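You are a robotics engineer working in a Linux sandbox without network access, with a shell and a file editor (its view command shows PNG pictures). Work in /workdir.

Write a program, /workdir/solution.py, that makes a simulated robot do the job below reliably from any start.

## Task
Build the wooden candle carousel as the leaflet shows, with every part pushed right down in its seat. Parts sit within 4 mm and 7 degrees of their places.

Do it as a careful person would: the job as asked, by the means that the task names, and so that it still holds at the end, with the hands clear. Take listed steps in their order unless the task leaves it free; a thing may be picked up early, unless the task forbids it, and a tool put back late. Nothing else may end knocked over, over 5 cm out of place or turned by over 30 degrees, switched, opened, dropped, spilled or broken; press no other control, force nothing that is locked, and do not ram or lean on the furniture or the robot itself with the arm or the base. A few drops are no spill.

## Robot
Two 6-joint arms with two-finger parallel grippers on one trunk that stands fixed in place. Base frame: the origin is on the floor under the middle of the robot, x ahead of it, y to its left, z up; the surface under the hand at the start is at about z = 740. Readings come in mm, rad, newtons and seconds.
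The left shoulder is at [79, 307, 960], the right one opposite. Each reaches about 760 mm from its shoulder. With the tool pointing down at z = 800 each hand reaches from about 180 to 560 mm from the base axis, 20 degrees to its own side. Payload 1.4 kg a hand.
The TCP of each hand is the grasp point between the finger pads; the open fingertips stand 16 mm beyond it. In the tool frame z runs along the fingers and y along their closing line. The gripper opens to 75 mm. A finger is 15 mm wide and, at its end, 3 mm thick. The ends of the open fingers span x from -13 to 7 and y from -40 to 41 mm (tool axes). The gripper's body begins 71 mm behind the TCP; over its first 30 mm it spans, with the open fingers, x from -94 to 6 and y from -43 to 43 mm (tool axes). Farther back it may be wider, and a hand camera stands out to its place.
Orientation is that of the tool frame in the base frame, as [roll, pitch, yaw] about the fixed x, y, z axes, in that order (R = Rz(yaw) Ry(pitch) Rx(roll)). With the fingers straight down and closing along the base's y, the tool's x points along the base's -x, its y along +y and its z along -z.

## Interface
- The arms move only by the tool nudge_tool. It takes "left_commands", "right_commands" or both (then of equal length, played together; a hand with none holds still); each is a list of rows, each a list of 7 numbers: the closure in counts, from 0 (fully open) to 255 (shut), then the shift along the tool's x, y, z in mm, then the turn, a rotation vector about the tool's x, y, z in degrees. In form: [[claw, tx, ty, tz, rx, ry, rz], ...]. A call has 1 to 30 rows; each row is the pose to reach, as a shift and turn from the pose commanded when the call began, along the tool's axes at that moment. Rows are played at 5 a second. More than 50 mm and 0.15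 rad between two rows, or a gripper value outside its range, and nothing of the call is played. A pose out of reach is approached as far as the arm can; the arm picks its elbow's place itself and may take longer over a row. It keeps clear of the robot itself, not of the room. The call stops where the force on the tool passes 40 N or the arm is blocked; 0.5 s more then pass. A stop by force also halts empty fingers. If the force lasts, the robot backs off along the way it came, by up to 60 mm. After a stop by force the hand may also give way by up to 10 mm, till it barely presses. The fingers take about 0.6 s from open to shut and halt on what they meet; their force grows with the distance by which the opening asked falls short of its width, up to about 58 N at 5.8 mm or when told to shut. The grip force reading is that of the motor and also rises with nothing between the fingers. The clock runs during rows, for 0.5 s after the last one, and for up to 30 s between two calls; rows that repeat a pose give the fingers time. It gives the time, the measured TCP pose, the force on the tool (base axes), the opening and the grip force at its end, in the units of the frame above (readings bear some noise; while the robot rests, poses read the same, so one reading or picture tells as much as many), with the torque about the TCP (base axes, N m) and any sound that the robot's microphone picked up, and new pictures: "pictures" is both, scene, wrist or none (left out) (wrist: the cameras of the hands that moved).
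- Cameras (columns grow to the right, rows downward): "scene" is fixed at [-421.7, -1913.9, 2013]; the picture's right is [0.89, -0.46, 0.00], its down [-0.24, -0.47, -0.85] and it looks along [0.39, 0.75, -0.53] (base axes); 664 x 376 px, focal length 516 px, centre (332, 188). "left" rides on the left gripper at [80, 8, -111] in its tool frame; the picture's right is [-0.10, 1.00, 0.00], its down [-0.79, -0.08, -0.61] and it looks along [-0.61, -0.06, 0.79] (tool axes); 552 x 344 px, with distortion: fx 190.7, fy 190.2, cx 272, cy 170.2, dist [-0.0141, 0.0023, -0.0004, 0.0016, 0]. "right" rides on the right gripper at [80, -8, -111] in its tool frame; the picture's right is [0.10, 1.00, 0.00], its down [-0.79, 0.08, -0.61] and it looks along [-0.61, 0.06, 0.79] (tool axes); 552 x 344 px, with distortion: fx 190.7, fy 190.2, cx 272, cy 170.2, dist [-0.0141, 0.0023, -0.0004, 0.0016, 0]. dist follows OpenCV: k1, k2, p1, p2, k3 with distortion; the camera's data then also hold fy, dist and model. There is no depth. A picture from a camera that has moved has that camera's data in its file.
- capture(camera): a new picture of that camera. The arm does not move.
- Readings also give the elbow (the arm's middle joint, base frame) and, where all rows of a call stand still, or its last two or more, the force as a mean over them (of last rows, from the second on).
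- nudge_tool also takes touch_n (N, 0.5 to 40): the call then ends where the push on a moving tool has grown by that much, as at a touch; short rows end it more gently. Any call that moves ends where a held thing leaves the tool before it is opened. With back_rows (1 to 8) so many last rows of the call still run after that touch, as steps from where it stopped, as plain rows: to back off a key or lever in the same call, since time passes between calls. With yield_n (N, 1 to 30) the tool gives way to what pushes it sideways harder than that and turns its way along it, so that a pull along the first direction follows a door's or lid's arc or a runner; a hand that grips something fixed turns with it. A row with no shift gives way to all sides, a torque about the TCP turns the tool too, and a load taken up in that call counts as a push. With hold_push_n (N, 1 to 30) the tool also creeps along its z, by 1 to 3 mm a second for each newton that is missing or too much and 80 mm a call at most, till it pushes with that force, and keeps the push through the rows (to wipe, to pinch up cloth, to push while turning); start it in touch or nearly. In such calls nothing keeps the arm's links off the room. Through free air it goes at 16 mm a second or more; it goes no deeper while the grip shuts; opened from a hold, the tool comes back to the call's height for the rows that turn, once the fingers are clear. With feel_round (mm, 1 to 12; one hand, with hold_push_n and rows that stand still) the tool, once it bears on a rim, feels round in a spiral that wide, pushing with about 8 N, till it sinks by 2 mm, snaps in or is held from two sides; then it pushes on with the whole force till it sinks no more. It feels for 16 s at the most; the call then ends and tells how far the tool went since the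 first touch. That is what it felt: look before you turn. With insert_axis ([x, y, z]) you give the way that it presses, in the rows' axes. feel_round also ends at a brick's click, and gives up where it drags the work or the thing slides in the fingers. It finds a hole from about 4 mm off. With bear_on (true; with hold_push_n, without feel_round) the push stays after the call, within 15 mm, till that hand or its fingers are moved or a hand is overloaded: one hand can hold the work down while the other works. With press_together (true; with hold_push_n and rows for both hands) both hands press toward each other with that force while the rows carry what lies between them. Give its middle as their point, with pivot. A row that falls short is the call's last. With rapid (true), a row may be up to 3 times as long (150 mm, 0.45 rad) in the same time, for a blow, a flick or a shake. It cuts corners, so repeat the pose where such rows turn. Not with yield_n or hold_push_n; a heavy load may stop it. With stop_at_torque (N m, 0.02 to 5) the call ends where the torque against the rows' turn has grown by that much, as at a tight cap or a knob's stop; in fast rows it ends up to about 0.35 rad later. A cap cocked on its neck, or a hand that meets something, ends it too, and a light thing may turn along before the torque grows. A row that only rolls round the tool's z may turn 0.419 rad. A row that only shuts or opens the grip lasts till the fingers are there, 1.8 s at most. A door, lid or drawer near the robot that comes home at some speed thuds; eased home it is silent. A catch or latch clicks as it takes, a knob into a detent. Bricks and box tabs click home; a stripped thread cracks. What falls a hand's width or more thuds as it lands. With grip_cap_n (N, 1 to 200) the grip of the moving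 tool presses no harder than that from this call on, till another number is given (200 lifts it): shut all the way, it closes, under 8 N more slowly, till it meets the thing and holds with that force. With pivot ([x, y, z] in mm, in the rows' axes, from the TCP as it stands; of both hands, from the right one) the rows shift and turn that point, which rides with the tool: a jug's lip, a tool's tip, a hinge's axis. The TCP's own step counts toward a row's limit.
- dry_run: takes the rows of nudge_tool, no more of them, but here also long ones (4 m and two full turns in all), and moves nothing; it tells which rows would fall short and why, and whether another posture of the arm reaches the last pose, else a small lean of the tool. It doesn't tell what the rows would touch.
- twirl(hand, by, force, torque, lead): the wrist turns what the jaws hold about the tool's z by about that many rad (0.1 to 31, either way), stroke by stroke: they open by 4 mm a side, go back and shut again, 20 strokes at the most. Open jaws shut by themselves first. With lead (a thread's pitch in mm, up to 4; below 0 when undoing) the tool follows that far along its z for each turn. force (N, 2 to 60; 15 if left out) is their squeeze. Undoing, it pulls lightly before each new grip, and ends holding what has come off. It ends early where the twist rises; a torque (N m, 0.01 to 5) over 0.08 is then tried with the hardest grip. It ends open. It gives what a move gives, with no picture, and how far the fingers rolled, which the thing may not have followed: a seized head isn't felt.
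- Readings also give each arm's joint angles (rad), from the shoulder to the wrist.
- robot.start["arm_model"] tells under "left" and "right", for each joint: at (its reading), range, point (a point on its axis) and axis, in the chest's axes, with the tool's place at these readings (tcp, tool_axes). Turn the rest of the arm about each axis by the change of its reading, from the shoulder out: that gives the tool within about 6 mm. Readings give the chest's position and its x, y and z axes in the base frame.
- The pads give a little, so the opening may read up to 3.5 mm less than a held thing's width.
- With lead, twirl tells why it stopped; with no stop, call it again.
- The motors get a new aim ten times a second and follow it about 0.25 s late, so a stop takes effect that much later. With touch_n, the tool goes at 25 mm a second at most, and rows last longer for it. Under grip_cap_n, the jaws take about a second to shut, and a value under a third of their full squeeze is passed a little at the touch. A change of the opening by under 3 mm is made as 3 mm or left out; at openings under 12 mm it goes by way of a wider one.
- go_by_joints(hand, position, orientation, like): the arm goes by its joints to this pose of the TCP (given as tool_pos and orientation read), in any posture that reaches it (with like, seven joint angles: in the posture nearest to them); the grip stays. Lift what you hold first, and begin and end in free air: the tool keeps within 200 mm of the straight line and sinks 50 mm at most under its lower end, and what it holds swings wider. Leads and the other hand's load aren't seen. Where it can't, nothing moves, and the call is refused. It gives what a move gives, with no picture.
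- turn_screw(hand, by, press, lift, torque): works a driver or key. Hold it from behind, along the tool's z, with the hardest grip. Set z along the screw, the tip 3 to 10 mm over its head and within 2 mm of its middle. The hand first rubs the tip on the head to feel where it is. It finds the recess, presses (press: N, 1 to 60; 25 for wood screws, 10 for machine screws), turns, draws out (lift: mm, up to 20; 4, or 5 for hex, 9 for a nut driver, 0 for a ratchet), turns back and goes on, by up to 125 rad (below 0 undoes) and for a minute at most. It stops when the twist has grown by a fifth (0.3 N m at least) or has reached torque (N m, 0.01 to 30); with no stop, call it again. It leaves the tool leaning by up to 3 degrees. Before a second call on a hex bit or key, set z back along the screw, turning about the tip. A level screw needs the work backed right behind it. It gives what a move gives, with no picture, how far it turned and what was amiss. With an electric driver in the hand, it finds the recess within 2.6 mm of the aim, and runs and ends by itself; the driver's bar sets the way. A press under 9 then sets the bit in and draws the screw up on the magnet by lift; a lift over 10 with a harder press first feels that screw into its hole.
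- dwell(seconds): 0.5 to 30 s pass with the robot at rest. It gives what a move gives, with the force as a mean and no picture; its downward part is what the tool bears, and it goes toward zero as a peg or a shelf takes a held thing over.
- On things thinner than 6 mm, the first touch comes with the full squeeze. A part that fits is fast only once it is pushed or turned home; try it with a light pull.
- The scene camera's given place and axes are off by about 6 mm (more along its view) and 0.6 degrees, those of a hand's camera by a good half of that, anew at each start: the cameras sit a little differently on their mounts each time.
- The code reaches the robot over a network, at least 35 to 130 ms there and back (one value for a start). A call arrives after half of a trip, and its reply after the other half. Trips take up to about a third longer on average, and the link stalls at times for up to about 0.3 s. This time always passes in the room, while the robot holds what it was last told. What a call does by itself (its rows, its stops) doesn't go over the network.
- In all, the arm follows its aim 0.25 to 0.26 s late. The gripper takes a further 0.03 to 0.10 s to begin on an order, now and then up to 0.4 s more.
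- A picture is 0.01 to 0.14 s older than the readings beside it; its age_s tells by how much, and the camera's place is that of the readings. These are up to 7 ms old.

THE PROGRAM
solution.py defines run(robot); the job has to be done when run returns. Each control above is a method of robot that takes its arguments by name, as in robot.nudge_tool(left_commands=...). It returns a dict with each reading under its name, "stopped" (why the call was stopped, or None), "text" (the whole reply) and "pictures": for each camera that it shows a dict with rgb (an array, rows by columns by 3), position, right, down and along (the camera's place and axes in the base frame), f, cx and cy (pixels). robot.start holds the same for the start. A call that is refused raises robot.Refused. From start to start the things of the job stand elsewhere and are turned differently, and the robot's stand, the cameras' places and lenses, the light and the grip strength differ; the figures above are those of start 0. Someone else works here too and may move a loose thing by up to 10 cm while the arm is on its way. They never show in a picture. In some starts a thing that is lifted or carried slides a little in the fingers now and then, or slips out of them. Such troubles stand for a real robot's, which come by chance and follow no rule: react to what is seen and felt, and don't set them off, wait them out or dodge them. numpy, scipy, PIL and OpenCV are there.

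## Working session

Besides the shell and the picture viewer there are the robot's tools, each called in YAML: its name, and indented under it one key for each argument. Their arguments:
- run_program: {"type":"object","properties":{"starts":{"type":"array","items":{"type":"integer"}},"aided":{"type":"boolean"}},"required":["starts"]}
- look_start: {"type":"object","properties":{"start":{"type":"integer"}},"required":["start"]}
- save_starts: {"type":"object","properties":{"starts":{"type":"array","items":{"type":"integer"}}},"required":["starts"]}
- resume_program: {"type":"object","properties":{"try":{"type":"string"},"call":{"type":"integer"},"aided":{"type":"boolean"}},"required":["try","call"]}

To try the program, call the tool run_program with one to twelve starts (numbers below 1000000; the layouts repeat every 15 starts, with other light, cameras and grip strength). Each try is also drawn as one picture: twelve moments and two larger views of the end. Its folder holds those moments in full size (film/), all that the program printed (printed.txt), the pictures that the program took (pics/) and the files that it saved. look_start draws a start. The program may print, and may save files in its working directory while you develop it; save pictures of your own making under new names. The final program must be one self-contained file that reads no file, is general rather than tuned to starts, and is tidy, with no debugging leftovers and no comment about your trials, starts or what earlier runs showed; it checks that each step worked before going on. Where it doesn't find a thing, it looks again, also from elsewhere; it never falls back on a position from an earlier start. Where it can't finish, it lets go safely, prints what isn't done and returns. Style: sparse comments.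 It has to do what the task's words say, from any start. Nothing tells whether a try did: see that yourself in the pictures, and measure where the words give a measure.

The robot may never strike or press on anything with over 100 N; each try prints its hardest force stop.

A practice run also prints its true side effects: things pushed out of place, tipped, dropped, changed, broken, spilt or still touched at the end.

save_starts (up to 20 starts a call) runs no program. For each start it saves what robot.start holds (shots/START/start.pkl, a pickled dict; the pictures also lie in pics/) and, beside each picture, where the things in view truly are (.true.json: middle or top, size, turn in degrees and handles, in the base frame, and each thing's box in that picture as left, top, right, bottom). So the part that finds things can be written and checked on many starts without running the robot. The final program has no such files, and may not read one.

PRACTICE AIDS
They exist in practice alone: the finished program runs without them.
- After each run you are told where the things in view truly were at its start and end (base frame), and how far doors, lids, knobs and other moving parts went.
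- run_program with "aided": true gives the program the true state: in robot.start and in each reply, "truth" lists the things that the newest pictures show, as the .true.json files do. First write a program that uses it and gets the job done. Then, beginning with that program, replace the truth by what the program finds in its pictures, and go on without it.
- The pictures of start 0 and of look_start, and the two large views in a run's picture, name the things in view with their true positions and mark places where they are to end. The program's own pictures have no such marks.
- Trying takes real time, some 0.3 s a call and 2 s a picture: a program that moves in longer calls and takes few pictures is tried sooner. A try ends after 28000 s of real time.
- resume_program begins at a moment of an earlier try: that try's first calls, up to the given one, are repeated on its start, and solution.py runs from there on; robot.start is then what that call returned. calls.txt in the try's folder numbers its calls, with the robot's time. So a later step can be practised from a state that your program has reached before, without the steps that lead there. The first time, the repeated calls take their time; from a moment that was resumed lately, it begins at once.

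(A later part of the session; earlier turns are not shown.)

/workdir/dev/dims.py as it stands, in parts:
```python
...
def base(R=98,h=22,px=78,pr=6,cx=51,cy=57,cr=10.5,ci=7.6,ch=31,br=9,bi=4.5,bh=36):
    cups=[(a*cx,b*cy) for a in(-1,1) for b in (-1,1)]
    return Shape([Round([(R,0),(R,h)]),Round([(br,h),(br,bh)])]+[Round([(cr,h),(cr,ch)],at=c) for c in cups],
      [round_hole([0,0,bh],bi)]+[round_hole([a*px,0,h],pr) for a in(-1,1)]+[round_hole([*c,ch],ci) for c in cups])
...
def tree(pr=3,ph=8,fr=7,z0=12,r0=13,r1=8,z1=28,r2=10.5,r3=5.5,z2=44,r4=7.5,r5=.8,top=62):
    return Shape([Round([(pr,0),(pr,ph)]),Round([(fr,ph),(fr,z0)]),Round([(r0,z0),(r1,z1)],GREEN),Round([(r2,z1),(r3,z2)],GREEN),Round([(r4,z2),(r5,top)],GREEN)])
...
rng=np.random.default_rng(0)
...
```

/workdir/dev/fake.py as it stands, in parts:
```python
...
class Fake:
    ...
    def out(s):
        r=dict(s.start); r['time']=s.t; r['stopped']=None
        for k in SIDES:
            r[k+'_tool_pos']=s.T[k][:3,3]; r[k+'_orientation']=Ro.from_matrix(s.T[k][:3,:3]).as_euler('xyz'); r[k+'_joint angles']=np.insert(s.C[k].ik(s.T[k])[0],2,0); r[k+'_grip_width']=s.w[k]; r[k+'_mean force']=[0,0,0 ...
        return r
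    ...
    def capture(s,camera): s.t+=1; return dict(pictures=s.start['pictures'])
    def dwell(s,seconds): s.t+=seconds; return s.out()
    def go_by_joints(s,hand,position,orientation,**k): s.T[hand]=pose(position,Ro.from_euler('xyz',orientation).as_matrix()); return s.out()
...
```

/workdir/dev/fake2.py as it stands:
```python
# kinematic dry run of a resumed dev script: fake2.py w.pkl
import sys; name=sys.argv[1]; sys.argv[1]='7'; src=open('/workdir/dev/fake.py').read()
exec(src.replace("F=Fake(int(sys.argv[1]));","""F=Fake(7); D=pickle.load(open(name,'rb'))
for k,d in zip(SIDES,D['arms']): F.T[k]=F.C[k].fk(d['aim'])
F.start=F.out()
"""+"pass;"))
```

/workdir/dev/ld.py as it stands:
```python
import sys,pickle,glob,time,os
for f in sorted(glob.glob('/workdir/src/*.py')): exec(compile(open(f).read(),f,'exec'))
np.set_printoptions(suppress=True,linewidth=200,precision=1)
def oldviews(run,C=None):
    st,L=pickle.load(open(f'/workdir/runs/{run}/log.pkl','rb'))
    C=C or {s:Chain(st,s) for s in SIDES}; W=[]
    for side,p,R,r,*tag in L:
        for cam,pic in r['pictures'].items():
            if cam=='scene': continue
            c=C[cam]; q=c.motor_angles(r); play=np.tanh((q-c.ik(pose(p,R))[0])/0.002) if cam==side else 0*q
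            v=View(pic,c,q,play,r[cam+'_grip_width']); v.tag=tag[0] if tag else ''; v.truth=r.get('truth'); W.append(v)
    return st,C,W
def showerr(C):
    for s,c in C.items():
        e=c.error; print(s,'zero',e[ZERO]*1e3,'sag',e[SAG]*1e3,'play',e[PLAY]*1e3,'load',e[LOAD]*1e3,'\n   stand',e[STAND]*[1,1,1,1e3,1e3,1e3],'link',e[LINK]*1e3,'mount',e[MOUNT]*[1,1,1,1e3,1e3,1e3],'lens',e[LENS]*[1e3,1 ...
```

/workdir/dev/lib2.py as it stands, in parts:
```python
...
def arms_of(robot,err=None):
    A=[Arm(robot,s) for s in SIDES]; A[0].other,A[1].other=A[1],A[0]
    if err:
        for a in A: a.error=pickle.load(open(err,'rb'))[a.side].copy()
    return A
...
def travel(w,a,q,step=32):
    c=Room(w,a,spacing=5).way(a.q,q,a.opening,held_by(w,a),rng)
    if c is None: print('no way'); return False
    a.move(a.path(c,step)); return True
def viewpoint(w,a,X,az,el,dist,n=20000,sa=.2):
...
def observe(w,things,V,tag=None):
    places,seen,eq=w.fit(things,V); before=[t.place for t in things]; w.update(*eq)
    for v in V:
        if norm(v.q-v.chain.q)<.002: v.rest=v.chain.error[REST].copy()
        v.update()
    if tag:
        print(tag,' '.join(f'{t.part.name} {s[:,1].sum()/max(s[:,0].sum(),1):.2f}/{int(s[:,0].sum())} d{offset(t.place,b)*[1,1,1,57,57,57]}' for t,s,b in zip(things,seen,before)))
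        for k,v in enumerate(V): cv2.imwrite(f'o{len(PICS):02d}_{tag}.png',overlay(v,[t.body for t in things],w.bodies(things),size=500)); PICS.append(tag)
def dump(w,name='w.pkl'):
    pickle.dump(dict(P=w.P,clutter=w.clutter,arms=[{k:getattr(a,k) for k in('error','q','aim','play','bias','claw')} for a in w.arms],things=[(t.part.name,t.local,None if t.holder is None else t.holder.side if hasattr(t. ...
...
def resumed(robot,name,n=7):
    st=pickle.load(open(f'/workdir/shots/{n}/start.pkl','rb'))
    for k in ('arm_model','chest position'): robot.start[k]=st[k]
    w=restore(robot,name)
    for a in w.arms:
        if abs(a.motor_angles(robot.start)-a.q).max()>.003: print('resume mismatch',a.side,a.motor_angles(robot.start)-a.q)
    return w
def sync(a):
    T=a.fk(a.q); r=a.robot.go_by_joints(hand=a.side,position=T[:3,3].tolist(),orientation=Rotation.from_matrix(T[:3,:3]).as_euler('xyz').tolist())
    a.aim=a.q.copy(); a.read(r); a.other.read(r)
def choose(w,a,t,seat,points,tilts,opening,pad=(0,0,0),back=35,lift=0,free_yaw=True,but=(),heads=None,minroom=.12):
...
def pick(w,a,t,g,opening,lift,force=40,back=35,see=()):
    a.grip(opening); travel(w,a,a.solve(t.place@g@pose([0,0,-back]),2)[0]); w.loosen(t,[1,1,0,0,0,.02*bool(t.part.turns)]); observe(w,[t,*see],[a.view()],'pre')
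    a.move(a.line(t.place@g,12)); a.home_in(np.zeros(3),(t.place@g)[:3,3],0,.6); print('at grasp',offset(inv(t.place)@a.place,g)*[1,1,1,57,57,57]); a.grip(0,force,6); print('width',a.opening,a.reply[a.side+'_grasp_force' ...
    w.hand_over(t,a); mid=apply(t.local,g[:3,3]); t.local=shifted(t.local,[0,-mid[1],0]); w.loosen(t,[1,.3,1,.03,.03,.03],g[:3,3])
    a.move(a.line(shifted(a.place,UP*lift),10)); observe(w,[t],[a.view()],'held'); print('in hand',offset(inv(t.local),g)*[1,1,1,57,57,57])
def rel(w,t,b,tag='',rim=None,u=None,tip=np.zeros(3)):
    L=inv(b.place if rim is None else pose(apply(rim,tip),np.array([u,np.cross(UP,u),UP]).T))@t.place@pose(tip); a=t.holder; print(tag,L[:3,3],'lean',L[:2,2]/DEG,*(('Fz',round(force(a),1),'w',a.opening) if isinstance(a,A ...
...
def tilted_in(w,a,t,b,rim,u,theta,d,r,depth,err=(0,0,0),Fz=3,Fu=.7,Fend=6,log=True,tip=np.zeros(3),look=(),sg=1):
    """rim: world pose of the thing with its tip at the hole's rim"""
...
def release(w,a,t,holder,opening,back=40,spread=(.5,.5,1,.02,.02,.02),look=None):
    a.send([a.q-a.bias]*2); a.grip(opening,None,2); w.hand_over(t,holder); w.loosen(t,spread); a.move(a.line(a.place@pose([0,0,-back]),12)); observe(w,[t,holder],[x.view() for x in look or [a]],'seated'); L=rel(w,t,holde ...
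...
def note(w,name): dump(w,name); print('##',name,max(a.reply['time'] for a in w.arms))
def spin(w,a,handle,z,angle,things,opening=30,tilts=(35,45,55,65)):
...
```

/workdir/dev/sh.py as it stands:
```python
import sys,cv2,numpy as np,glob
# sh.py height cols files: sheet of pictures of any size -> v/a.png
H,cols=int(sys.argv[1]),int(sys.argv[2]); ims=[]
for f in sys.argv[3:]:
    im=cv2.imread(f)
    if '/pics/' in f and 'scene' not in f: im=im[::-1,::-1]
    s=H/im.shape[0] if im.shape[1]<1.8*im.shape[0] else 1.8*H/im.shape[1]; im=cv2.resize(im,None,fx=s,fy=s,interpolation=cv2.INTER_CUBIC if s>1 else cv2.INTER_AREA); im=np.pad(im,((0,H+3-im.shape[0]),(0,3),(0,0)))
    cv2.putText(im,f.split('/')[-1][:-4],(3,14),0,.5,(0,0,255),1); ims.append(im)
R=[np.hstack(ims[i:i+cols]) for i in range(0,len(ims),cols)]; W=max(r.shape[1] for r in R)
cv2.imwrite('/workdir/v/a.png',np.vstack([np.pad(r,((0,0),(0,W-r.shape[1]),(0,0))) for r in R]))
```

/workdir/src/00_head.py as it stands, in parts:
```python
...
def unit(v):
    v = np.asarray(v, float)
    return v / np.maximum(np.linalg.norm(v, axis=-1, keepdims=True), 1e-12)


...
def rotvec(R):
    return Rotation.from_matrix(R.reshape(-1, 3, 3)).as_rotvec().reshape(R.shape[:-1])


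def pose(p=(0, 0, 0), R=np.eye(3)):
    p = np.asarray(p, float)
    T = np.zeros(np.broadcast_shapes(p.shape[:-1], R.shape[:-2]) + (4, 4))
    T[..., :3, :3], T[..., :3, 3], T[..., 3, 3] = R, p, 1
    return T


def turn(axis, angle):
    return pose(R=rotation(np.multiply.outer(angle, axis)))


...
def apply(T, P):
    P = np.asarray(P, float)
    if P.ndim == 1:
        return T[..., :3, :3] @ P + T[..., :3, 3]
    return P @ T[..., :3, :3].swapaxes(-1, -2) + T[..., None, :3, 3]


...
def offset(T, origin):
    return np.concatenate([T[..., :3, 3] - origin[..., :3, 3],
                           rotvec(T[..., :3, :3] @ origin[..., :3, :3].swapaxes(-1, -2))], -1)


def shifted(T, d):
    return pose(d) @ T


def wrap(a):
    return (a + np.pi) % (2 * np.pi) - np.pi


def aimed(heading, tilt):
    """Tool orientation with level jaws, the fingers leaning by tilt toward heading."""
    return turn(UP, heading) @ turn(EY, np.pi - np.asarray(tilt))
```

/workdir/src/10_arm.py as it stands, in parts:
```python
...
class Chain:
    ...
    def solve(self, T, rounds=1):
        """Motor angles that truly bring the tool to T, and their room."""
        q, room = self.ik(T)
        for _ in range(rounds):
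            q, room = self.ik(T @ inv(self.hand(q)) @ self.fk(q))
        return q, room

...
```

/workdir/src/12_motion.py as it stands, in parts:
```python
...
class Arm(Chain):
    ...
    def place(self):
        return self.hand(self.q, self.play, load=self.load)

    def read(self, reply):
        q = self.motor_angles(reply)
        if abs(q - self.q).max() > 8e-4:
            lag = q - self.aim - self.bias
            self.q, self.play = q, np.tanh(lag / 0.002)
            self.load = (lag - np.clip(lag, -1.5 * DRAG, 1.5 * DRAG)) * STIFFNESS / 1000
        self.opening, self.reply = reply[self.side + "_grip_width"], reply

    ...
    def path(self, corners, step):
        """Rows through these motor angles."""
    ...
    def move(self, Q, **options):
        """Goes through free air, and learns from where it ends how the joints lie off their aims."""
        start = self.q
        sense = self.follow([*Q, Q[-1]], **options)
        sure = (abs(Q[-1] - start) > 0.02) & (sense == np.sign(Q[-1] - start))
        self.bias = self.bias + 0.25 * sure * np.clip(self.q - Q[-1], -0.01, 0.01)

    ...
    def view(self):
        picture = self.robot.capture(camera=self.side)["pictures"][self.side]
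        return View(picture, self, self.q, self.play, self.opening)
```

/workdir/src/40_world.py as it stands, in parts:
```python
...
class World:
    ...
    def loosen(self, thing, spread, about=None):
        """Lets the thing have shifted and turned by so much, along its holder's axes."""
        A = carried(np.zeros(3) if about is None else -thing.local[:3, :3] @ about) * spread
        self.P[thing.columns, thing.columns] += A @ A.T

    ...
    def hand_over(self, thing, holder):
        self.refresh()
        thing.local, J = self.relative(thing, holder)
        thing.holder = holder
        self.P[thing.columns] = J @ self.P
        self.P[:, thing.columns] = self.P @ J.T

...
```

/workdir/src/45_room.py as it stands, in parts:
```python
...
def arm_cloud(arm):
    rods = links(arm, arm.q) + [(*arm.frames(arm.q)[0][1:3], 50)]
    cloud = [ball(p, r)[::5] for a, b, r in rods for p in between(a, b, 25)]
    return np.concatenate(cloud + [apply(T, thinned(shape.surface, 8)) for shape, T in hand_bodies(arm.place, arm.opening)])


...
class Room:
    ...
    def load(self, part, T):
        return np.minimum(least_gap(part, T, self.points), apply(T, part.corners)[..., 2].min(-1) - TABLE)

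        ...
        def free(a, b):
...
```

resume_program:
  try: "015_start7"
  call: 114

```text
start 7: the program crashed; ended at 340 s after 113 calls; force stops 0; side effects: none; picture: runs/017_start7/film.png
truly, at the start (base frame, mm): carousel base middle [430.0, -208.0, 758.0], turned -89.0 degrees; spindle middle [458.0, 68.0, 839.0], turned -90.0 degrees; white turntable middle [654.0, 151.0, 753.0], turned 98.0 degrees; green tree middle [354.0, 194.0, 771.0], turned 179.0 degrees; green tree middle [578.0, -67.0, 771.0], turned -8.0 degrees; green tree middle [327.0, 109.0, 771.0], turned -100.0 degrees; turned pillar middle [460.0, 120.0, 825.0], turned -90.0 degrees; turned pillar middle [460.0, 16.0, 825.0], turned -90.0 degrees; crossbar middle [635.0, -221.0, 747.0], turned -100.0 degrees; red hub middle [539.0, 188.0, 759.0], turned 141.0 degrees; vane middle [335.0, -369.0, 747.0], turned 8.0 degrees; vane middle [504.0, -386.0, 747.0], turned -141.0 degrees; vane middle [321.0, -527.0, 747.0], turned 138.0 degrees; vane middle [599.0, -469.0, 747.0], turned 59.0 degrees; vane middle [507.0, -656.0, 751.0], turned -16.0 degrees; vane middle [497.0, -554.0, 751.0], turned -81.0 degrees
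truly, at the end (base frame, mm): carousel base middle [430.0, -207.0, 758.0], turned -89.0 degrees; spindle middle [431.0, -207.0, 839.0], turned -34.0 degrees; white turntable middle [430.0, -207.0, 797.0], turned 44.0 degrees; green tree middle [354.0, 194.0, 771.0], turned 179.0 degrees; green tree middle [578.0, -67.0, 771.0], turned -8.0 degrees; green tree middle [327.0, 109.0, 771.0], turned -100.0 degrees; turned pillar middle [460.0, 120.0, 825.0], turned -90.0 degrees; turned pillar middle [460.0, 16.0, 825.0], turned -90.0 degrees; crossbar middle [635.0, -221.0, 747.0], turned -100.0 degrees; red hub middle [539.0, 188.0, 759.0], turned 141.0 degrees; vane middle [335.0, -369.0, 747.0], turned 8.0 degrees; vane middle [504.0, -386.0, 747.0], turned -141.0 degrees; vane middle [321.0, -527.0, 747.0], turned 138.0 degrees; vane middle [599.0, -469.0, 747.0], turned 59.0 degrees; vane middle [507.0, -656.0, 751.0], turned -16.0 degrees; vane middle [497.0, -554.0, 751.0], turned -81.0 degrees
0.2  0.1  0.1  0.2  0. ] turntable 0.26/183 d[ 0.2 -0.   0.  -0.2 -0.   0. ]
tilt tree 0.01/241 d[ 0.1  0.2  0.1 -0.  -0.   0. ] turntable 0.36/221 d[ 0.  -0.1 -0.  -0.1  0.  -0.1]
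   hover 36.4 9s [-22.7   9.5 133.4] lean [14.9  8.9] Fz 38.1 w 0.0
   touch [-58.9  14.4 155.1] lean [17.6  7.4] Fz 49.6 w 0.0
   slid [  1.7  13.9 174.9] lean [-11.   -4.5] Fz 59.1 w 0.0
   upright [ -6.2  14.  172.1] lean [-19.6  -4.4] Fz 69.0 w 0.0
  down [-21.1  15.9 138.7] lean [-15.2  -4.2] Fz 73.4 w 0.0
in tree 0.02/107 d[-0.  -0.1 -0.  -0.1  0.  -0.1] turntable 0.00/0 d[ 0. -0.  0. -0.  0.  0.]
  seen [-21.1  15.6 138.6] lean [-15.1  -4.1] Fz 73.4 w 0.0
seated tree 0.00/47 d[ 0. -0. -0.  0. -0. -0.] turntable 0.00/0 d[-0.  0.  0.  0. -0. -0.]
SEATED [-63.6 -78.6 298.8] lean [ -8.7 -32.7]
yaw 72.31794467994777
## w0.pkl 243.9
TREE 27 hole off by 119.23700932556937
spin -1.9 35
no way
spun turntable 0.00/0 d[0. 0. 0. 0. 0. 0.]
spun 103.13240312354819 [np.float64(103.1)]
grasp score -15.1 -19.1 [ 0.  0. 27.] tilt 52
no way
pre tree 0.00/0 d[0. 0. 0. 0. 0. 0.]
at grasp [-215.9 -140.2  636.    87.4   29.9   -6.5]
width 0.0 30.0
held tree 0.00/50 d[ 0.1 -0.3 -0.1 -0.1 -0.  -0. ]
in hand [-405.7 -176.7  201.1   85.5   30.    -7.6]
no way
hover tree 0.00/48 d[ 0.4 -0.   0.1  0.   0.  -0. ] turntable 0.14/288 d[ 0.1  0.1  0.1 -0.4  0.1 -3.8]
tilt tree 0.00/48 d[ 0.1  0.1 -0.1 -0.   0.   0. ] turntable 0.21/177 d[ 0.   0.  -0.  -0.2  0.  -0.1]
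Traceback (most recent call last):
  File "solution.py", line 14, in run
    tilted_in(w,R,t,tt,rim,u,.17,1.6,3.15,8,Fz=2,Fu=.5,Fend=6,look=[R,L]); observe(w,[t,tt],[R.view()],'in'); rel(w,t,tt,'  seen',tt.place@h,u)
    ~~~~~~~~~^^^^^^^^^^^^^^^^^^^^^^^^^^^^^^^^^^^^^^^^^^^^^^^^^^^^^^^^^^^^
  File "<string>", line 89, in tilted_in
  File "/workdir/src/12_motion.py", line 109, in home_in
    self.step(change)
    ~~~~~~~~~^^^^^^^^
  File "/workdir/src/12_motion.py", line 92, in step
    self.send([self.q + change + np.sign(change) * DRAG - self.bias] * 2)
    ~~~~~~~~~^^^^^^^^^^^^^^^^^^^^^^^^^^^^^^^^^^^^^^^^^^^^^^^^^^^^^^^^^^^^
  File "/workdir/src/12_motion.py", line 46, in send
    raise Stopped(reply["stopped"])
<run_path>.Stopped: stopped in row 16 (right hand): the arm was blocked; the commanded pose is now the measured one
```

```bash
cd /workdir; head -16 runs/017_start7/printed.txt | cut -c1-200; python3 dev/sh.py 330 4 runs/017_start7/o0[0-4]*.png runs/017_start7/film/0[678]*.png
```

```text
look turntable 0.33/172 d[ 0.2  0.9 -0.6 -0.3  0.1  4.5] spindle 0.68/130 d[0.3 0.5 0.  0.5 0.1 0.2] base 0.52/190 d[0.3 0.5 0.1 0.  0.  0.2]
tt [-0.6 -0.6 44.9] lean [-1.  0.]
TREE 35 hole off by 44.48886359446016
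spin 21.9 45
spun turntable 0.80/111 d[-0.4 -0.9 -0.3  0.7 -0.2  0.4]
spun 44.48886359446016 [np.float64(44.9)]
grasp score 11.9 8.8 [-0.  0. 35.] tilt 52
pre tree 0.57/111 d[ 0.3  0.1  0.  -0.   0.   0. ]
at grasp [  0.6  -4.3  56.1 -11.9   5.2   4.6]
width 0.0 15.5
held tree 0.05/105 d[-0.1 -0.  -0.   0.3  0.2  0. ]
in hand [ -5.4   8.4  52.5 -12.5   5.4   4.3]
hover tree 0.02/235 d[-0.1  0.2  0.1  0.1  0.2  0. ] turntable 0.26/183 d[ 0.2 -0.   0.  -0.2 -0.   0. ]
tilt tree 0.01/241 d[ 0.1  0.2  0.1 -0.  -0.   0. ] turntable 0.36/221 d[ 0.  -0.1 -0.  -0.1  0.  -0.1]
   hover 36.4 9s [-22.7   9.5 133.4] lean [14.9  8.9] Fz 38.1 w 0.0
   touch [-58.9  14.4 155.1] lean [17.6  7.4] Fz 49.6 w 0.0
```

View /workdir/v/a.png

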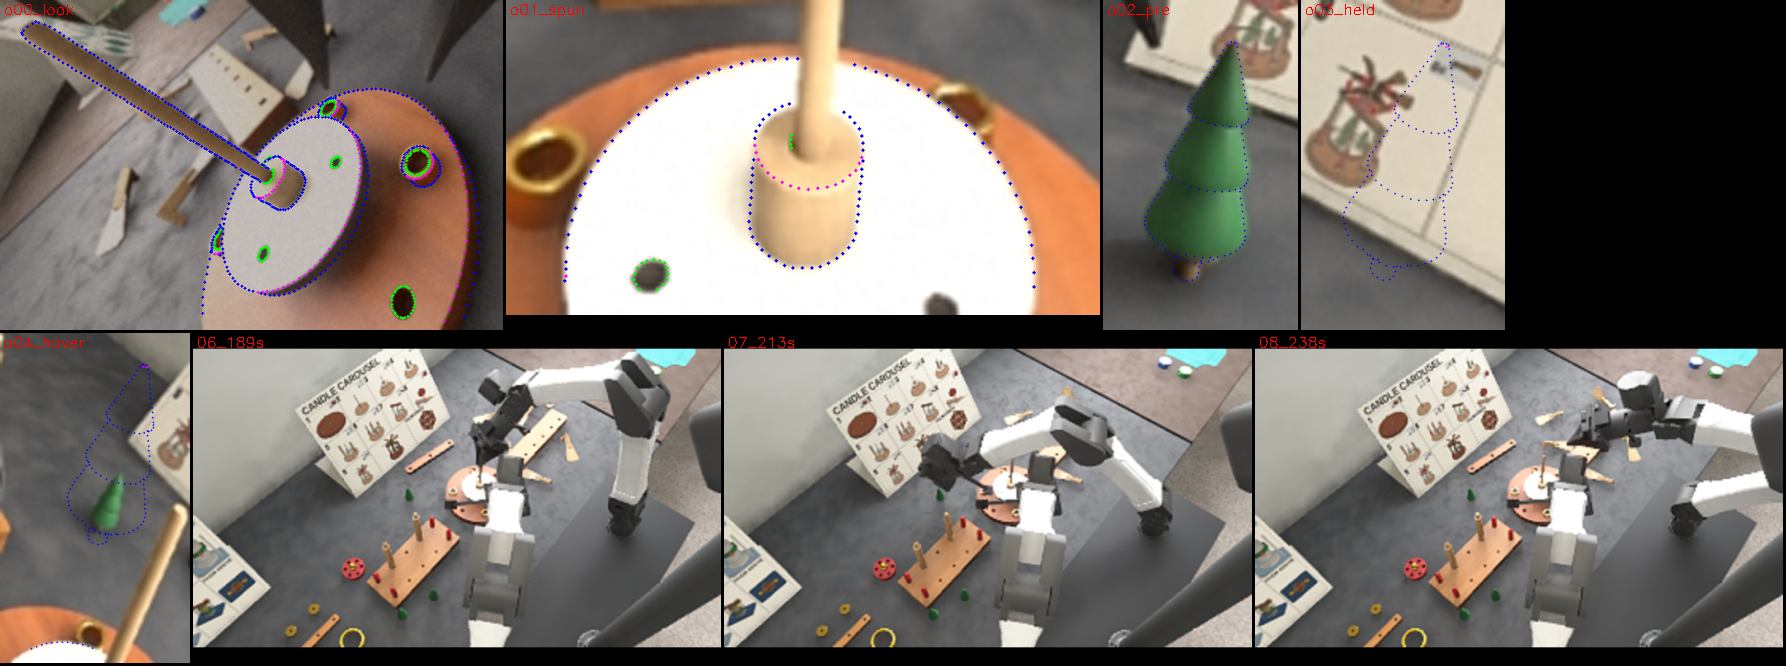

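```bash
cd /workdir; export OMP_NUM_THREADS=1 OPENBLAS_NUM_THREADS=1; cat >> dev/lib2.py <<'EOF'
_read=Arm.read
def read_(self,reply):
    _read(self,reply); odd=[l for l in reply.get('text','').split('\n') if not l.startswith(('left','right','time','chest')) and l.strip()]
    if odd and self.side=='right' and getattr(self,'said',None)!=odd and self.other:
        self.said=odd; print('REPLY',reply['time'],odd,{k:v for k,v in reply.items() if k not in ('text','pictures','truth') and not k.startswith(('left','right','time','chest'))})
        print('arm gaps',cKDTree(arm_cloud(self)).query(arm_cloud(self.other))[0].min())
        if STRICT: raise SystemExit
Arm.read=read_; STRICT=True
EOF
grep -n "" runs/017_start7/calls.txt | sed -n '115,135p' | cut -d: -f2 | tr '\n' ';'
```

```text
115 173.6 s nudge_tool;116 173.7 s capture;117 175.2 s nudge_tool;118 177.6 s nudge_tool;119 179.0 s nudge_tool;120 180.0 s nudge_tool;121 181.0 s nudge_tool;122 181.9 s nudge_tool;123 182.9 s nudge_tool;124 186.1 s nudge_tool;125 189.1 s nudge_tool;126 190.3 s nudge_tool;127 191.8 s nudge_tool;128 191.9 s capture;129 194.6 s nudge_tool;130 200.2 s nudge_tool;131 200.3 s capture;132 201.3 s nudge_tool;133 202.1 s nudge_tool;134 203.1 s nudge_tool;135 204.0 s nudge_tool;
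```

resume_program:
  try: "015_start7"
  call: 114

```text
start 7: the program ran to its end; ended at 275 s after 70 calls; force stops 0; side effects: none; picture: runs/018_start7/film.png
truly, at the start (base frame, mm): carousel base middle [430.0, -208.0, 758.0], turned -89.0 degrees; spindle middle [458.0, 68.0, 839.0], turned -90.0 degrees; white turntable middle [654.0, 151.0, 753.0], turned 98.0 degrees; green tree middle [354.0, 194.0, 771.0], turned 179.0 degrees; green tree middle [578.0, -67.0, 771.0], turned -8.0 degrees; green tree middle [327.0, 109.0, 771.0], turned -100.0 degrees; turned pillar middle [460.0, 120.0, 825.0], turned -90.0 degrees; turned pillar middle [460.0, 16.0, 825.0], turned -90.0 degrees; crossbar middle [635.0, -221.0, 747.0], turned -100.0 degrees; red hub middle [539.0, 188.0, 759.0], turned 141.0 degrees; vane middle [335.0, -369.0, 747.0], turned 8.0 degrees; vane middle [504.0, -386.0, 747.0], turned -141.0 degrees; vane middle [321.0, -527.0, 747.0], turned 138.0 degrees; vane middle [599.0, -469.0, 747.0], turned 59.0 degrees; vane middle [507.0, -656.0, 751.0], turned -16.0 degrees; vane middle [497.0, -554.0, 751.0], turned -81.0 degrees
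truly, at the end (base frame, mm): carousel base middle [430.0, -207.0, 758.0], turned -89.0 degrees; spindle middle [430.0, -207.0, 839.0], turned -34.0 degrees; white turntable middle [430.0, -207.0, 797.0], turned 44.0 degrees; green tree middle [354.0, 194.0, 771.0], turned 179.0 degrees; green tree middle [578.0, -67.0, 771.0], turned -8.0 degrees; green tree middle [327.0, 109.0, 771.0], turned -100.0 degrees; turned pillar middle [460.0, 120.0, 825.0], turned -90.0 degrees; turned pillar middle [460.0, 16.0, 825.0], turned -90.0 degrees; crossbar middle [635.0, -221.0, 747.0], turned -100.0 degrees; red hub middle [539.0, 188.0, 759.0], turned 141.0 degrees; vane middle [335.0, -369.0, 747.0], turned 8.0 degrees; vane middle [504.0, -386.0, 747.0], turned -141.0 degrees; vane middle [321.0, -527.0, 747.0], turned 138.0 degrees; vane middle [599.0, -469.0, 747.0], turned 59.0 degrees; vane middle [507.0, -656.0, 751.0], turned -16.0 degrees; vane middle [497.0, -554.0, 751.0], turned -81.0 degrees
look turntable 0.36/178 d[ 0.   1.1 -1.  -0.2  0.1  4.3] spindle 0.69/132 d[0.2 0.6 0.2 0.6 0.1 0.3] base 0.54/194 d[0.3 0.6 0.1 0.  0.  0.2]
tt [-0.6 -0.8 44.5] lean [-0.9  0.1]
TREE 35 hole off by 44.74478163739559
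spin 21.9 45
spun turntable 0.75/105 d[-0.5 -0.6 -0.1  0.5 -0.4  0.7]
spun 44.74478163739559 [np.float64(45.4)]
grasp score 11.2 8.1 [ 0.  0. 35.] tilt 52
pre tree 0.57/110 d[ 0.6 -0.   0.   0.   0.  -0. ]
at grasp [  3.6  -5.1  62.6 -12.3   4.9   4.1]
width 0.0 16.5
held tree 0.06/104 d[ 1.5  0.9  1.1  0.5 -0.8  0.1]
in hand [ -3.6  10.2  54.7 -13.6   6.1   4.2]
hover tree 0.03/209 d[ 0.5  0.2 -0.5  0.1 -0.   0. ] turntable 0.22/183 d[-0.1 -0.1  0.1 -0.1 -0.1 -0.3]
tilt tree 0.02/232 d[-0.   0.2  0.1  0.3 -0.2  0.1] turntable 0.34/222 d[ 0.1 -0.1  0.  -0.1 -0.  -0.3]
   hover 25.8 9s [-17.3  10.1 150.4] lean [8.6 8.8] Fz 39.9 w 0.0
   touch [-43.1  17.5 163.5] lean [10.5  6.9] Fz 47.8 w 0.0
   slid [ 10.7  17.7 183.5] lean [-14.3  -5.9] Fz 56.3 w 0.0
   upright [  3.7  18.5 182.3] lean [-23.3  -5.7] Fz 63.8 w 0.0
  down [  0.5  20.2 162.3] lean [-21.1  -5.5] Fz 70.3 w 0.0
in tree 0.01/102 d[ 0.   0.1  0.   0.  -0.   0. ] turntable 0.00/0 d[-0. -0.  0. -0.  0.  0.]
  seen [  0.6  20.1 162.3] lean [-21.1  -5.5] Fz 70.3 w 0.0
seated tree 0.00/30 d[-0. -0.  0.  0.  0.  0.] turntable 0.00/0 d[-0. -0.  0. -0. -0. -0.]
SEATED [-58.9 -64.7 345.9] lean [-10.7 -41.4]
yaw 75.19965660245978
## w0.pkl 246.4
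TREE 27 hole off by 119.48903720608592
spin 1.5 45
no way
REPLY 274.9 ['the left forearm leant on something, up to 5 N'] {'stopped': None, 'the left forearm leant on something, up to 5 N': ''}
arm gaps 27.16101017562391
```

```bash
cd /workdir; export OMP_NUM_THREADS=1 OPENBLAS_NUM_THREADS=1; cp solution.py dev/x_trees.py; cat > solution.py <<'EOF'
exec(open('/workdir/dev/lib2.py').read())
def run(robot):
    A=arms_of(robot); L,R=A; out=[]
    for a in A: sync(a)
    def probe(a,q):
        Q=np.linspace(a.aim,q,31)[1:]; T=inv(a.fk(a.aim))@a.fk(Q)
        r=robot.dry_run(**{a.side+'_commands':np.c_[np.zeros(30),T[:,:3,3],rotvec(T[:,:3,:3])/DEG].tolist()}); out.append((a.side,a.aim.copy(),a.other.q.copy(),Q,r)); return r
    for TL in (pose([420,20,1000])@aimed(-.8,.6),pose([500,-100,1010])@aimed(-.7,1.1),pose([300,60,1000])@aimed(-.6,.1),pose([330,500,1050])@aimed(.8,.3)):
        R.move(R.path([R.q,R.solve(pose([330,-480,1050])@aimed(-.6,.3))[0]],35)); L.move(L.path([L.q,L.solve(TL)[0]],35)); n=0
        while n<25:
            p=np.array([rng.uniform(100,600),rng.uniform(-350,250),rng.uniform(770,1150)]); q,room=R.solve(pose(p)@aimed(np.arctan2(p[1]+300,p[0]-60)+rng.normal(0,.5),rng.uniform(-.2,1.5)))
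            if room>.1: r=probe(R,q); n+=1
        print(r)
    pickle.dump((robot.start,out),open('out.pkl','wb'))
EOF
sed -i 's/    def dwell(s,seconds)/    def dry_run(s,**k): return {}\n    def dwell(s,seconds)/' dev/fake.py; python3 dev/fake.py 7
```

```text
{}
{}
{}
{}
ok, time 16.8
```

run_program:
  starts: [7]
  aided: true

```text
start 7: the program ran to its end; ended at 25 s after 110 calls; force stops 0; side effects: none; picture: runs/019_start7/film.png
truly, at the start (base frame, mm): carousel base middle [430.0, -208.0, 758.0], turned -89.0 degrees; spindle middle [458.0, 68.0, 839.0], turned -90.0 degrees; white turntable middle [654.0, 151.0, 753.0], turned 98.0 degrees; green tree middle [354.0, 194.0, 771.0], turned 179.0 degrees; green tree middle [578.0, -67.0, 771.0], turned -8.0 degrees; green tree middle [327.0, 109.0, 771.0], turned -100.0 degrees; turned pillar middle [460.0, 120.0, 825.0], turned -90.0 degrees; turned pillar middle [460.0, 16.0, 825.0], turned -90.0 degrees; crossbar middle [635.0, -221.0, 747.0], turned -100.0 degrees; red hub middle [539.0, 188.0, 759.0], turned 141.0 degrees; vane middle [335.0, -369.0, 747.0], turned 8.0 degrees; vane middle [504.0, -386.0, 747.0], turned -141.0 degrees; vane middle [321.0, -527.0, 747.0], turned 138.0 degrees; vane middle [599.0, -469.0, 747.0], turned 59.0 degrees; vane middle [507.0, -656.0, 751.0], turned -16.0 degrees; vane middle [497.0, -554.0, 751.0], turned -81.0 degrees
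truly, at the end (base frame, mm): carousel base middle [430.0, -208.0, 758.0], turned -89.0 degrees; spindle middle [458.0, 68.0, 839.0], turned -90.0 degrees; white turntable middle [654.0, 151.0, 753.0], turned 98.0 degrees; green tree middle [354.0, 194.0, 771.0], turned 179.0 degrees; green tree middle [578.0, -67.0, 771.0], turned -8.0 degrees; green tree middle [327.0, 109.0, 771.0], turned -100.0 degrees; turned pillar middle [460.0, 120.0, 825.0], turned -90.0 degrees; turned pillar middle [460.0, 16.0, 825.0], turned -90.0 degrees; crossbar middle [635.0, -221.0, 747.0], turned -100.0 degrees; red hub middle [539.0, 188.0, 759.0], turned 141.0 degrees; vane middle [335.0, -369.0, 747.0], turned 8.0 degrees; vane middle [504.0, -386.0, 747.0], turned -141.0 degrees; vane middle [321.0, -527.0, 747.0], turned 138.0 degrees; vane middle [599.0, -469.0, 747.0], turned 59.0 degrees; vane middle [507.0, -656.0, 751.0], turned -16.0 degrees; vane middle [497.0, -554.0, 751.0], turned -81.0 degrees
0, 777.0]}, {'name': 'vane', 'centre': [497.0, -554.0, 751.0], 'size': [94.0, 36.0, 33.0], 'yaw': -81.0, 'tilt': 86, 'foot_top_z': [726.0, 777.0]}], 'pictures': {}}
{'stopped': None, 'text': 'every row is in reach', 'every row is in reach': '', 'truth': [{'name': 'carousel base', 'centre': [430.0, -208.0, 758.0], 'size': [196.0, 196.0, 36.0], 'yaw': -89.0, 'tilt': 0, 'foot_top_z': [740.0, 776.0]}, {'name': 'spindle', 'centre': [458.0, 68.0, 839.0], 'size': [18.0, 18.0, 189.0], 'yaw': -90.0, 'tilt': 1, 'foot_top_z': [744.0, 933.0]}, {'name': 'white turntable', 'centre': [654.0, 151.0, 753.0], 'size': [100.0, 100.0, 27.0], 'yaw': 98.0, 'tilt': 0, 'foot_top_z': [740.0, 767.0]}, {'name': 'green tree', 'centre': [354.0, 194.0, 771.0], 'size': [26.0, 26.0, 62.0], 'yaw': 179.0, 'tilt':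 0, 'foot_top_z': [740.0, 803.0]}, {'name': 'green tree', 'centre': [578.0, -67.0, 771.0], 'size': [26.0, 26.0, 62.0], 'yaw': -8.0, 'tilt': 0, 'foot_top_z': [740.0, 803.0]}, {'name': 'green tree', 'centre': [327.0, 109.0, 771.0], 'size': [26.0, 26.0, 62.0], 'yaw': -100.0, 'tilt': 0, 'foot_top_z': [740.0, 803.0]}, {'name': 'turned pillar', 'centre': [460.0, 120.0, 825.0], 'size': [18.0, 18.0, 151.0], 'yaw': -90.0, 'tilt': 0, 'foot_top_z': [750.0, 901.0]}, {'name': 'turned pillar', 'centre': [460.0, 16.0, 825.0], 'size': [18.0, 18.0, 151.0], 'yaw': -90.0, 'tilt': 0, 'foot_top_z': [750.0, 901.0]}, {'name': 'crossbar', 'centre': [635.0, -221.0, 747.0], 'size': [184.0, 24.0, 14.0], 'yaw': -100.0, 'tilt': 0, 'foot_top_z': [740.0, 754.0]}, {'name': 'red hub', 'centre': [539.0, 188.0, 759.0], 'size': [58.0, 58.0, 39.0], 'yaw': 141.0, 'tilt': 0, 'foot_top_z': [740.0, 779.0]}, {'name': 'vane', 'centre': [335.0, -369.0, 747.0], 'size': [94.0, 36.0, 33.0], 'yaw': 8.0, 'tilt': 32, 'foot_top_z': [714.0, 780.0]}, {'name': 'vane', 'centre': [504.0, -386.0, 747.0], 'size': [94.0, 36.0, 33.0], 'yaw': -141.0, 'tilt': 32, 'foot_top_z': [714.0, 780.0]}, {'name': 'vane', 'centre': [321.0, -527.0, 747.0], 'size': [94.0, 36.0, 33.0], 'yaw': 138.0, 'tilt': 32, 'foot_top_z': [714.0, 780.0]}, {'name': 'vane', 'centre': [599.0, -469.0, 747.0], 'size': [94.0, 36.0, 33.0], 'yaw': 59.0, 'tilt': 32, 'foot_top_z': [714.0, 780.0]}, {'name': 'vane', 'centre': [507.0, -656.0, 751.0], 'size': [94.0, 36.0, 33.0], 'yaw': -16.0, 'tilt': 86, 'foot_top_z': [726.0, 777.0]}, {'name': 'vane', 'centre': [497.0, -554.0, 751.0], 'size': [94.0, 36.0, 33.0], 'yaw': -81.0, 'tilt': 86, 'foot_top_z': [726.0, 777.0]}], 'pictures': {}}
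```

```bash
cd /workdir; export OMP_NUM_THREADS=1 OPENBLAS_NUM_THREADS=1; cat > /tmp/t.py <<'EOF'
exec(open('/workdir/dev/lib2.py').read())
import re
st,out=pickle.load(open('runs/019_start7/out.pkl','rb'))
class R_: pass
rb=R_(); rb.start=st; L,R=arms_of(rb); shown=0; okmin=[]; bad=[]
for side,q0,ql,Q,r in out:
    L.q=ql; tree=cKDTree(arm_cloud(L)); g=[];c=[]
    for q in Q: R.q=q; A=arm_cloud(R); g.append(tree.query(A)[0].min())
    g=np.array(g); t=r['text']
    if 'every row' in t: okmin.append(g.min()); continue
    if shown<4: print(t[:420]); shown+=1
    k=int(re.search(r'\d+',t).group())-1; bad.append((g[k],g[:k].min(initial=999),*R.fk(Q[k])[:3,3],np.arccos(-R.fk(Q[k])[2,2])/DEG))
print(np.sort(okmin)[:20]); bad=np.array(sorted(bad)); print(bad[:,0]); print(bad[-12:])
EOF
python3 /tmp/t.py
```

```text
right hand would fall short: row 28, 29, 30 (row 28: the arm would meet the other arm; short by 23.0 mm and 0.052 rad; no clear posture reaches the last pose from here; it does with the tool turned by [-0.017, 0.367, 0.367] rad about the base axes)
right hand would fall short: row 20, 21, 22, 23, 24, 25, 26, 27, 28, 29, 30 (row 20: the arm would meet the other arm; short by 29.0 mm and 0.07 rad; no clear posture reaches the last pose from here; it does with the tool turned by [0.262, -0.017, 0.0] rad about the base axes)
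right hand would fall short: row 26, 27, 28, 29, 30 (row 26: the arm would meet the other arm; short by 21.0 mm and 0.052 rad; no clear posture reaches the last pose from here)
right hand would fall short: row 18, 19, 20, 21, 22, 23, 24, 25, 26, 27, 28, 29, 30 (row 18: the arm would meet the other arm; short by 26.0 mm and 0.035 rad; another posture of the arm reaches the last pose)
[ 2.7  7.7  7.9  8.9 10.1 14.8 17.4 18.9 26.9 28.1 28.8 29.6 34.6 40.8 45.5 51.  54.7 62.  67.5 68.3]
[  0.3   0.6   0.8   0.9   0.9   0.9   1.    1.1   1.5   1.5   1.5   1.6   1.7   1.9   1.9   2.3   2.4   3.    3.    3.4   5.4   5.6   6.2   6.3   9.2   9.3  17.4  26.1  30.2 138.8 291.7 349.7]
[[   5.4   13.   331.5  -99.9  965.8    7.5]
 [   5.6   19.   421.5 -101.7  839.6   40.1]
 [   6.2   23.3  383.9  -58.8  988.9   14.2]
 [   6.3   13.1  505.8   62.1  852.4   68.6]
 [   9.2   29.5  547.8   63.9  924.8   43.6]
 [   9.3   34.3  491.4   10.   894.1   30.2]
 [  17.4   33.7  477.9   45.   978.    36.2]
 [  26.1   39.   494.4  -92.3 1041.4   72.7]
 [  30.2   47.5  456.6  -30.5  996.4   28.8]
 [ 138.8  169.2  216.3  107.2  790.1    8.2]
 [ 291.7  276.5  164.6 -357.5  918.    14.6]
 [ 349.7  357.9  210.  -136.2  788.3   12.7]]
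```

```bash
cd /workdir; export OMP_NUM_THREADS=1 OPENBLAS_NUM_THREADS=1; cat >> dev/lib2.py <<'EOF'
_move=Arm.move
def move_(self,Q,**k):
    _move(self,Q,**k)
    if abs(self.q-Q[-1]).max()>.05: print('SHORT',self.side,(self.q-Q[-1])*1e3); raise SystemExit
Arm.move=move_
def park(w,a): travel(w,a,a.solve(pose([300,500*a.sign,1030])@aimed(.7*a.sign,.3))[0])
EOF
cat > solution.py <<'EOF'
exec(open('/workdir/dev/lib2.py').read())
def run(robot):
    w=resumed(robot,'/workdir/runs/015_start7/w3.pkl'); L,R=w.arms; base=w.all(BASE)[0]; sp=w.all(SPINDLE)[0]; tt=w.all(TURNTABLE)[0]
    w.hand_over(tt,base); w.loosen(tt,[.5,.5,1,.01,.01,.05]); w.loosen(sp,[0,0,0,.01,.01,0]); w.loosen(base,[1,1,0,0,0,.01]); free=list(TREE_HOLES)
    travel(w,L,viewpoint(w,L,apply(base.place,[0,0,55]),-70,40,190)); observe(w,[tt,sp,base],[L.view()],'look'); rel(w,tt,base,'tt'); park(w,L)
    for k,(t,z) in enumerate(zip(w.all(TREE),(35,27,50))):
        near=R.points[0]; ang=lambda h: wrap(np.arctan2(*(near-tt.place[:3,3])[1::-1])-np.arctan2(*((tt.place@h)[:3,3]-tt.place[:3,3])[1::-1]))
        i=int(np.argmin([abs(ang(h)) for h in free])); h=free.pop(i); print('TREE',z)
        for _ in range(3):
            if abs(ang(h))>.4: spin(w,R,sp,165,np.clip(ang(h),-1.3,1.3),[tt])
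        seat=tt.place@h@pose([0,0,-8]); g,S=choose(w,R,t,seat,[(0,0,z)],(25,35,45,52),42,lift=40); pick(w,R,t,g,42,30,20)
        travel(w,R,R.solve(shifted(S,UP*25)@inv(t.local),2)[0]); w.loosen(t,[.5,.1,.5,.01,.03,0],g[:3,3]); observe(w,[t,tt],[R.view()],'hover')
        rim=tt.place@h@turn(UP,offset(t.place,tt.place@h)[5]); u=unit((tt.place[:3,3]-rim[:3,3])*[1,1,0])
        tilted_in(w,R,t,tt,rim,u,.17,1.6,3.15,8,Fz=2,Fu=.5,Fend=6,look=[R]); observe(w,[t,tt],[R.view()],'in'); rel(w,t,tt,'  seen',tt.place@h,u)
        release(w,R,t,tt,42); note(w,f'w{k}.pkl')
EOF
sed -i "s/print(tag,' '.join(f'{t.part.name} {s\[:,1\].sum()\/max(s\[:,0\].sum(),1):.2f}\/{int(s\[:,0\].sum())} d{offset(t.place,b)\*\[1,1,1,57,57,57\]}'/print(tag,' '.join(f'{t.part.name[:4]} {s[:,1].sum()\/max(s[:,0].sum(),1):.2f} d{norm(offset(t.place,b)[:3]):.1f},{norm(offset(t.place,b)[3:])*57:.1f}'/" dev/lib2.py; python3 dev/fake2.py /workdir/runs/015_start7/w3.pkl | grep -E 'TREE|grasp s|spin |^ok|no way|rror|SHORT|look'
```

```text
look turn 0.05 d0.9,0.6 spin 0.03 d1.0,0.7 base 0.03 d1.1,0.4
TREE 35
spin 23.3 45
grasp score 13.0 9.0 [-0.  0. 35.] tilt 52
TREE 27
spin 23.0 45
spin 23.3 45
grasp score 14.7 10.6 [ 0. -0. 27.] tilt 52
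TREE 50
spin 23.0 45
spin 23.3 45
grasp score 20.9 16.1 [ 0.  0. 50.] tilt 45
ok, time 281.00000000000006
```

resume_program:
  try: "015_start7"
  call: 114

```text
start 7: the program ran to its end; ended at 386 s after 132 calls; force stops 0; side effects: none; picture: runs/020_start7/film.png
truly, at the start (base frame, mm): carousel base middle [430.0, -208.0, 758.0], turned -89.0 degrees; spindle middle [458.0, 68.0, 839.0], turned -90.0 degrees; white turntable middle [654.0, 151.0, 753.0], turned 98.0 degrees; green tree middle [354.0, 194.0, 771.0], turned 179.0 degrees; green tree middle [578.0, -67.0, 771.0], turned -8.0 degrees; green tree middle [327.0, 109.0, 771.0], turned -100.0 degrees; turned pillar middle [460.0, 120.0, 825.0], turned -90.0 degrees; turned pillar middle [460.0, 16.0, 825.0], turned -90.0 degrees; crossbar middle [635.0, -221.0, 747.0], turned -100.0 degrees; red hub middle [539.0, 188.0, 759.0], turned 141.0 degrees; vane middle [335.0, -369.0, 747.0], turned 8.0 degrees; vane middle [504.0, -386.0, 747.0], turned -141.0 degrees; vane middle [321.0, -527.0, 747.0], turned 138.0 degrees; vane middle [599.0, -469.0, 747.0], turned 59.0 degrees; vane middle [507.0, -656.0, 751.0], turned -16.0 degrees; vane middle [497.0, -554.0, 751.0], turned -81.0 degrees
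truly, at the end (base frame, mm): carousel base middle [430.0, -207.0, 758.0], turned -89.0 degrees; spindle middle [430.0, -208.0, 839.0], turned -155.0 degrees; white turntable middle [431.0, -207.0, 797.0], turned -75.0 degrees; green tree middle [455.0, -231.0, 816.0], turned -47.0 degrees; green tree middle [440.0, -174.0, 816.0], turned -132.0 degrees; green tree middle [398.0, -216.0, 816.0], turned -174.0 degrees; turned pillar middle [460.0, 120.0, 825.0], turned -90.0 degrees; turned pillar middle [460.0, 16.0, 825.0], turned -90.0 degrees; crossbar middle [635.0, -221.0, 747.0], turned -100.0 degrees; red hub middle [539.0, 188.0, 759.0], turned 141.0 degrees; vane middle [335.0, -369.0, 747.0], turned 8.0 degrees; vane middle [504.0, -386.0, 747.0], turned -141.0 degrees; vane middle [321.0, -527.0, 747.0], turned 138.0 degrees; vane middle [599.0, -469.0, 747.0], turned 59.0 degrees; vane middle [507.0, -656.0, 751.0], turned -16.0 degrees; vane middle [497.0, -554.0, 751.0], turned -81.0 degrees
0.7 turn 0.62 d0.4,0.7
tilt tree 0.53 d0.5,0.2 turn 0.61 d0.2,0.1
   hover 0.4 4s [ 0.7 -0.   5.7] lean [9.1 0.1] Fz 0.9 w 20.0
   touch [-2.   0.2 -0.5] lean [10.1  0.1] Fz 3.4 w 20.0
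   slid [-0.   0.5 -0.8] lean [10.   0.4] Fz 6.2 w 20.0
   upright [-0.5 -1.2 -4.7] lean [0.2 0.2] Fz 3.7 w 20.0
  down [ -1.5  -1.2 -10.3] lean [0.5 0.8] Fz 7.1 w 20.0
in tree 0.39 d0.6,0.3 turn 0.27 d0.2,0.1
  seen [ -2.1  -0.6 -10.9] lean [0.2 0.8] Fz 7.1 w 20.0
seated tree 0.55 d1.1,1.4 turn 0.44 d0.1,0.1
SEATED [-17.9 -29.5  -0.9] lean [ 0.4 -0.9]
yaw 39.38163430608639
## w0.pkl 234.7
TREE 27
spin 23.0 45
spun turn 0.72 d0.1,1.2
spun 74.48451336700703 [np.float64(73.5)]
spin 23.3 45
spun turn 0.71 d0.1,0.7
spun 45.99683548006256 [np.float64(46.2)]
grasp score 14.5 10.6 [ 0. -0. 27.] tilt 52
pre tree 0.58 d1.0,0.0
at grasp [ 1.6  2.4  1.2  1.1 -0.   0.2]
width 24.4 19.9
held tree 0.41 d1.1,0.2
in hand [ 0.8 -0.2 -2.6  0.8 -0.1  0.3]
hover tree 0.38 d1.0,1.2 turn 0.62 d0.1,0.5
tilt tree 0.36 d0.3,0.3 turn 0.57 d0.1,0.0
   hover 0.1 2s [ 1.3 -0.3  6.2] lean [ 9.4 -0.6] Fz -0.7 w 24.0
   touch [-1.6 -0.9 -1. ] lean [10.5 -0.6] Fz 3.4 w 24.0
   slid [-0.2 -1.7 -2.1] lean [10.2 -0.7] Fz 5.1 w 24.0
   upright [-1.1 -0.1 -5.8] lean [ 1.  -0.5] Fz -0.5 w 24.0
  down [ -1.8  -1.1 -10.8] lean [ 0.8 -0.2] Fz 6.2 w 24.0
in tree 0.27 d0.3,0.2 turn 0.15 d0.0,0.0
  seen [ -1.9  -1.1 -11. ] lean [ 0.6 -0.3] Fz 6.2 w 24.0
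seated tree 0.51 d1.3,0.8 turn 0.34 d0.0,0.1
SEATED [-17.8  30.2  -1.1] lean [-0.6  0.3]
yaw -60.38703650223201
## w1.pkl 316.6
TREE 50
spin 23.0 45
spun turn 0.79 d0.0,0.4
spun 74.48451336700703 [np.float64(74.5)]
spin 23.3 45
spun turn 0.70 d0.1,1.0
spun 44.9390073039095 [np.float64(45.9)]
grasp score 20.3 16.5 [-0.  0. 50.] tilt 52
pre tree 0.60 d0.4,0.0
at grasp [ 0.1 -0.   0.6  0.3  0.3  0.3]
width 14.8 18.8
held tree 0.60 d0.9,0.9
in hand [-0.2  1.1  0.8 -0.2 -0.6  0.4]
hover tree 0.58 d1.1,1.2 turn 0.52 d0.1,1.8
tilt tree 0.62 d0.5,0.3 turn 0.47 d0.0,0.1
   hover 0.2 1s [-0.2 -0.2  3. ] lean [ 9.9 -0.6] Fz 3.6 w 14.8
   touch [-2.   1.1 -1.2] lean [10.6 -0.5] Fz 2.8 w 14.8
   slid [-1.3 -0.1 -4.2] lean [10.8 -0.4] Fz 3.2 w 14.8
   upright [-1.8 -0.9 -4.7] lean [ 1.  -0.6] Fz -2.8 w 14.8
  down [ -3.6  -1.6 -11.4] lean [ 1.2 -0.3] Fz 9.6 w 14.8
in tree 0.40 d1.0,0.1 turn 0.40 d0.1,0.1
  seen [ -4.   -1.5 -12.3] lean [ 1.3 -0.3] Fz 9.6 w 14.8
seated tree 0.28 d2.0,0.4 turn 0.31 d0.0,0.1
SEATED [38.3  0.4 -3.4] lean [-1.2 -0.5]
yaw 92.03736330421685
## w2.pkl 385.4
```

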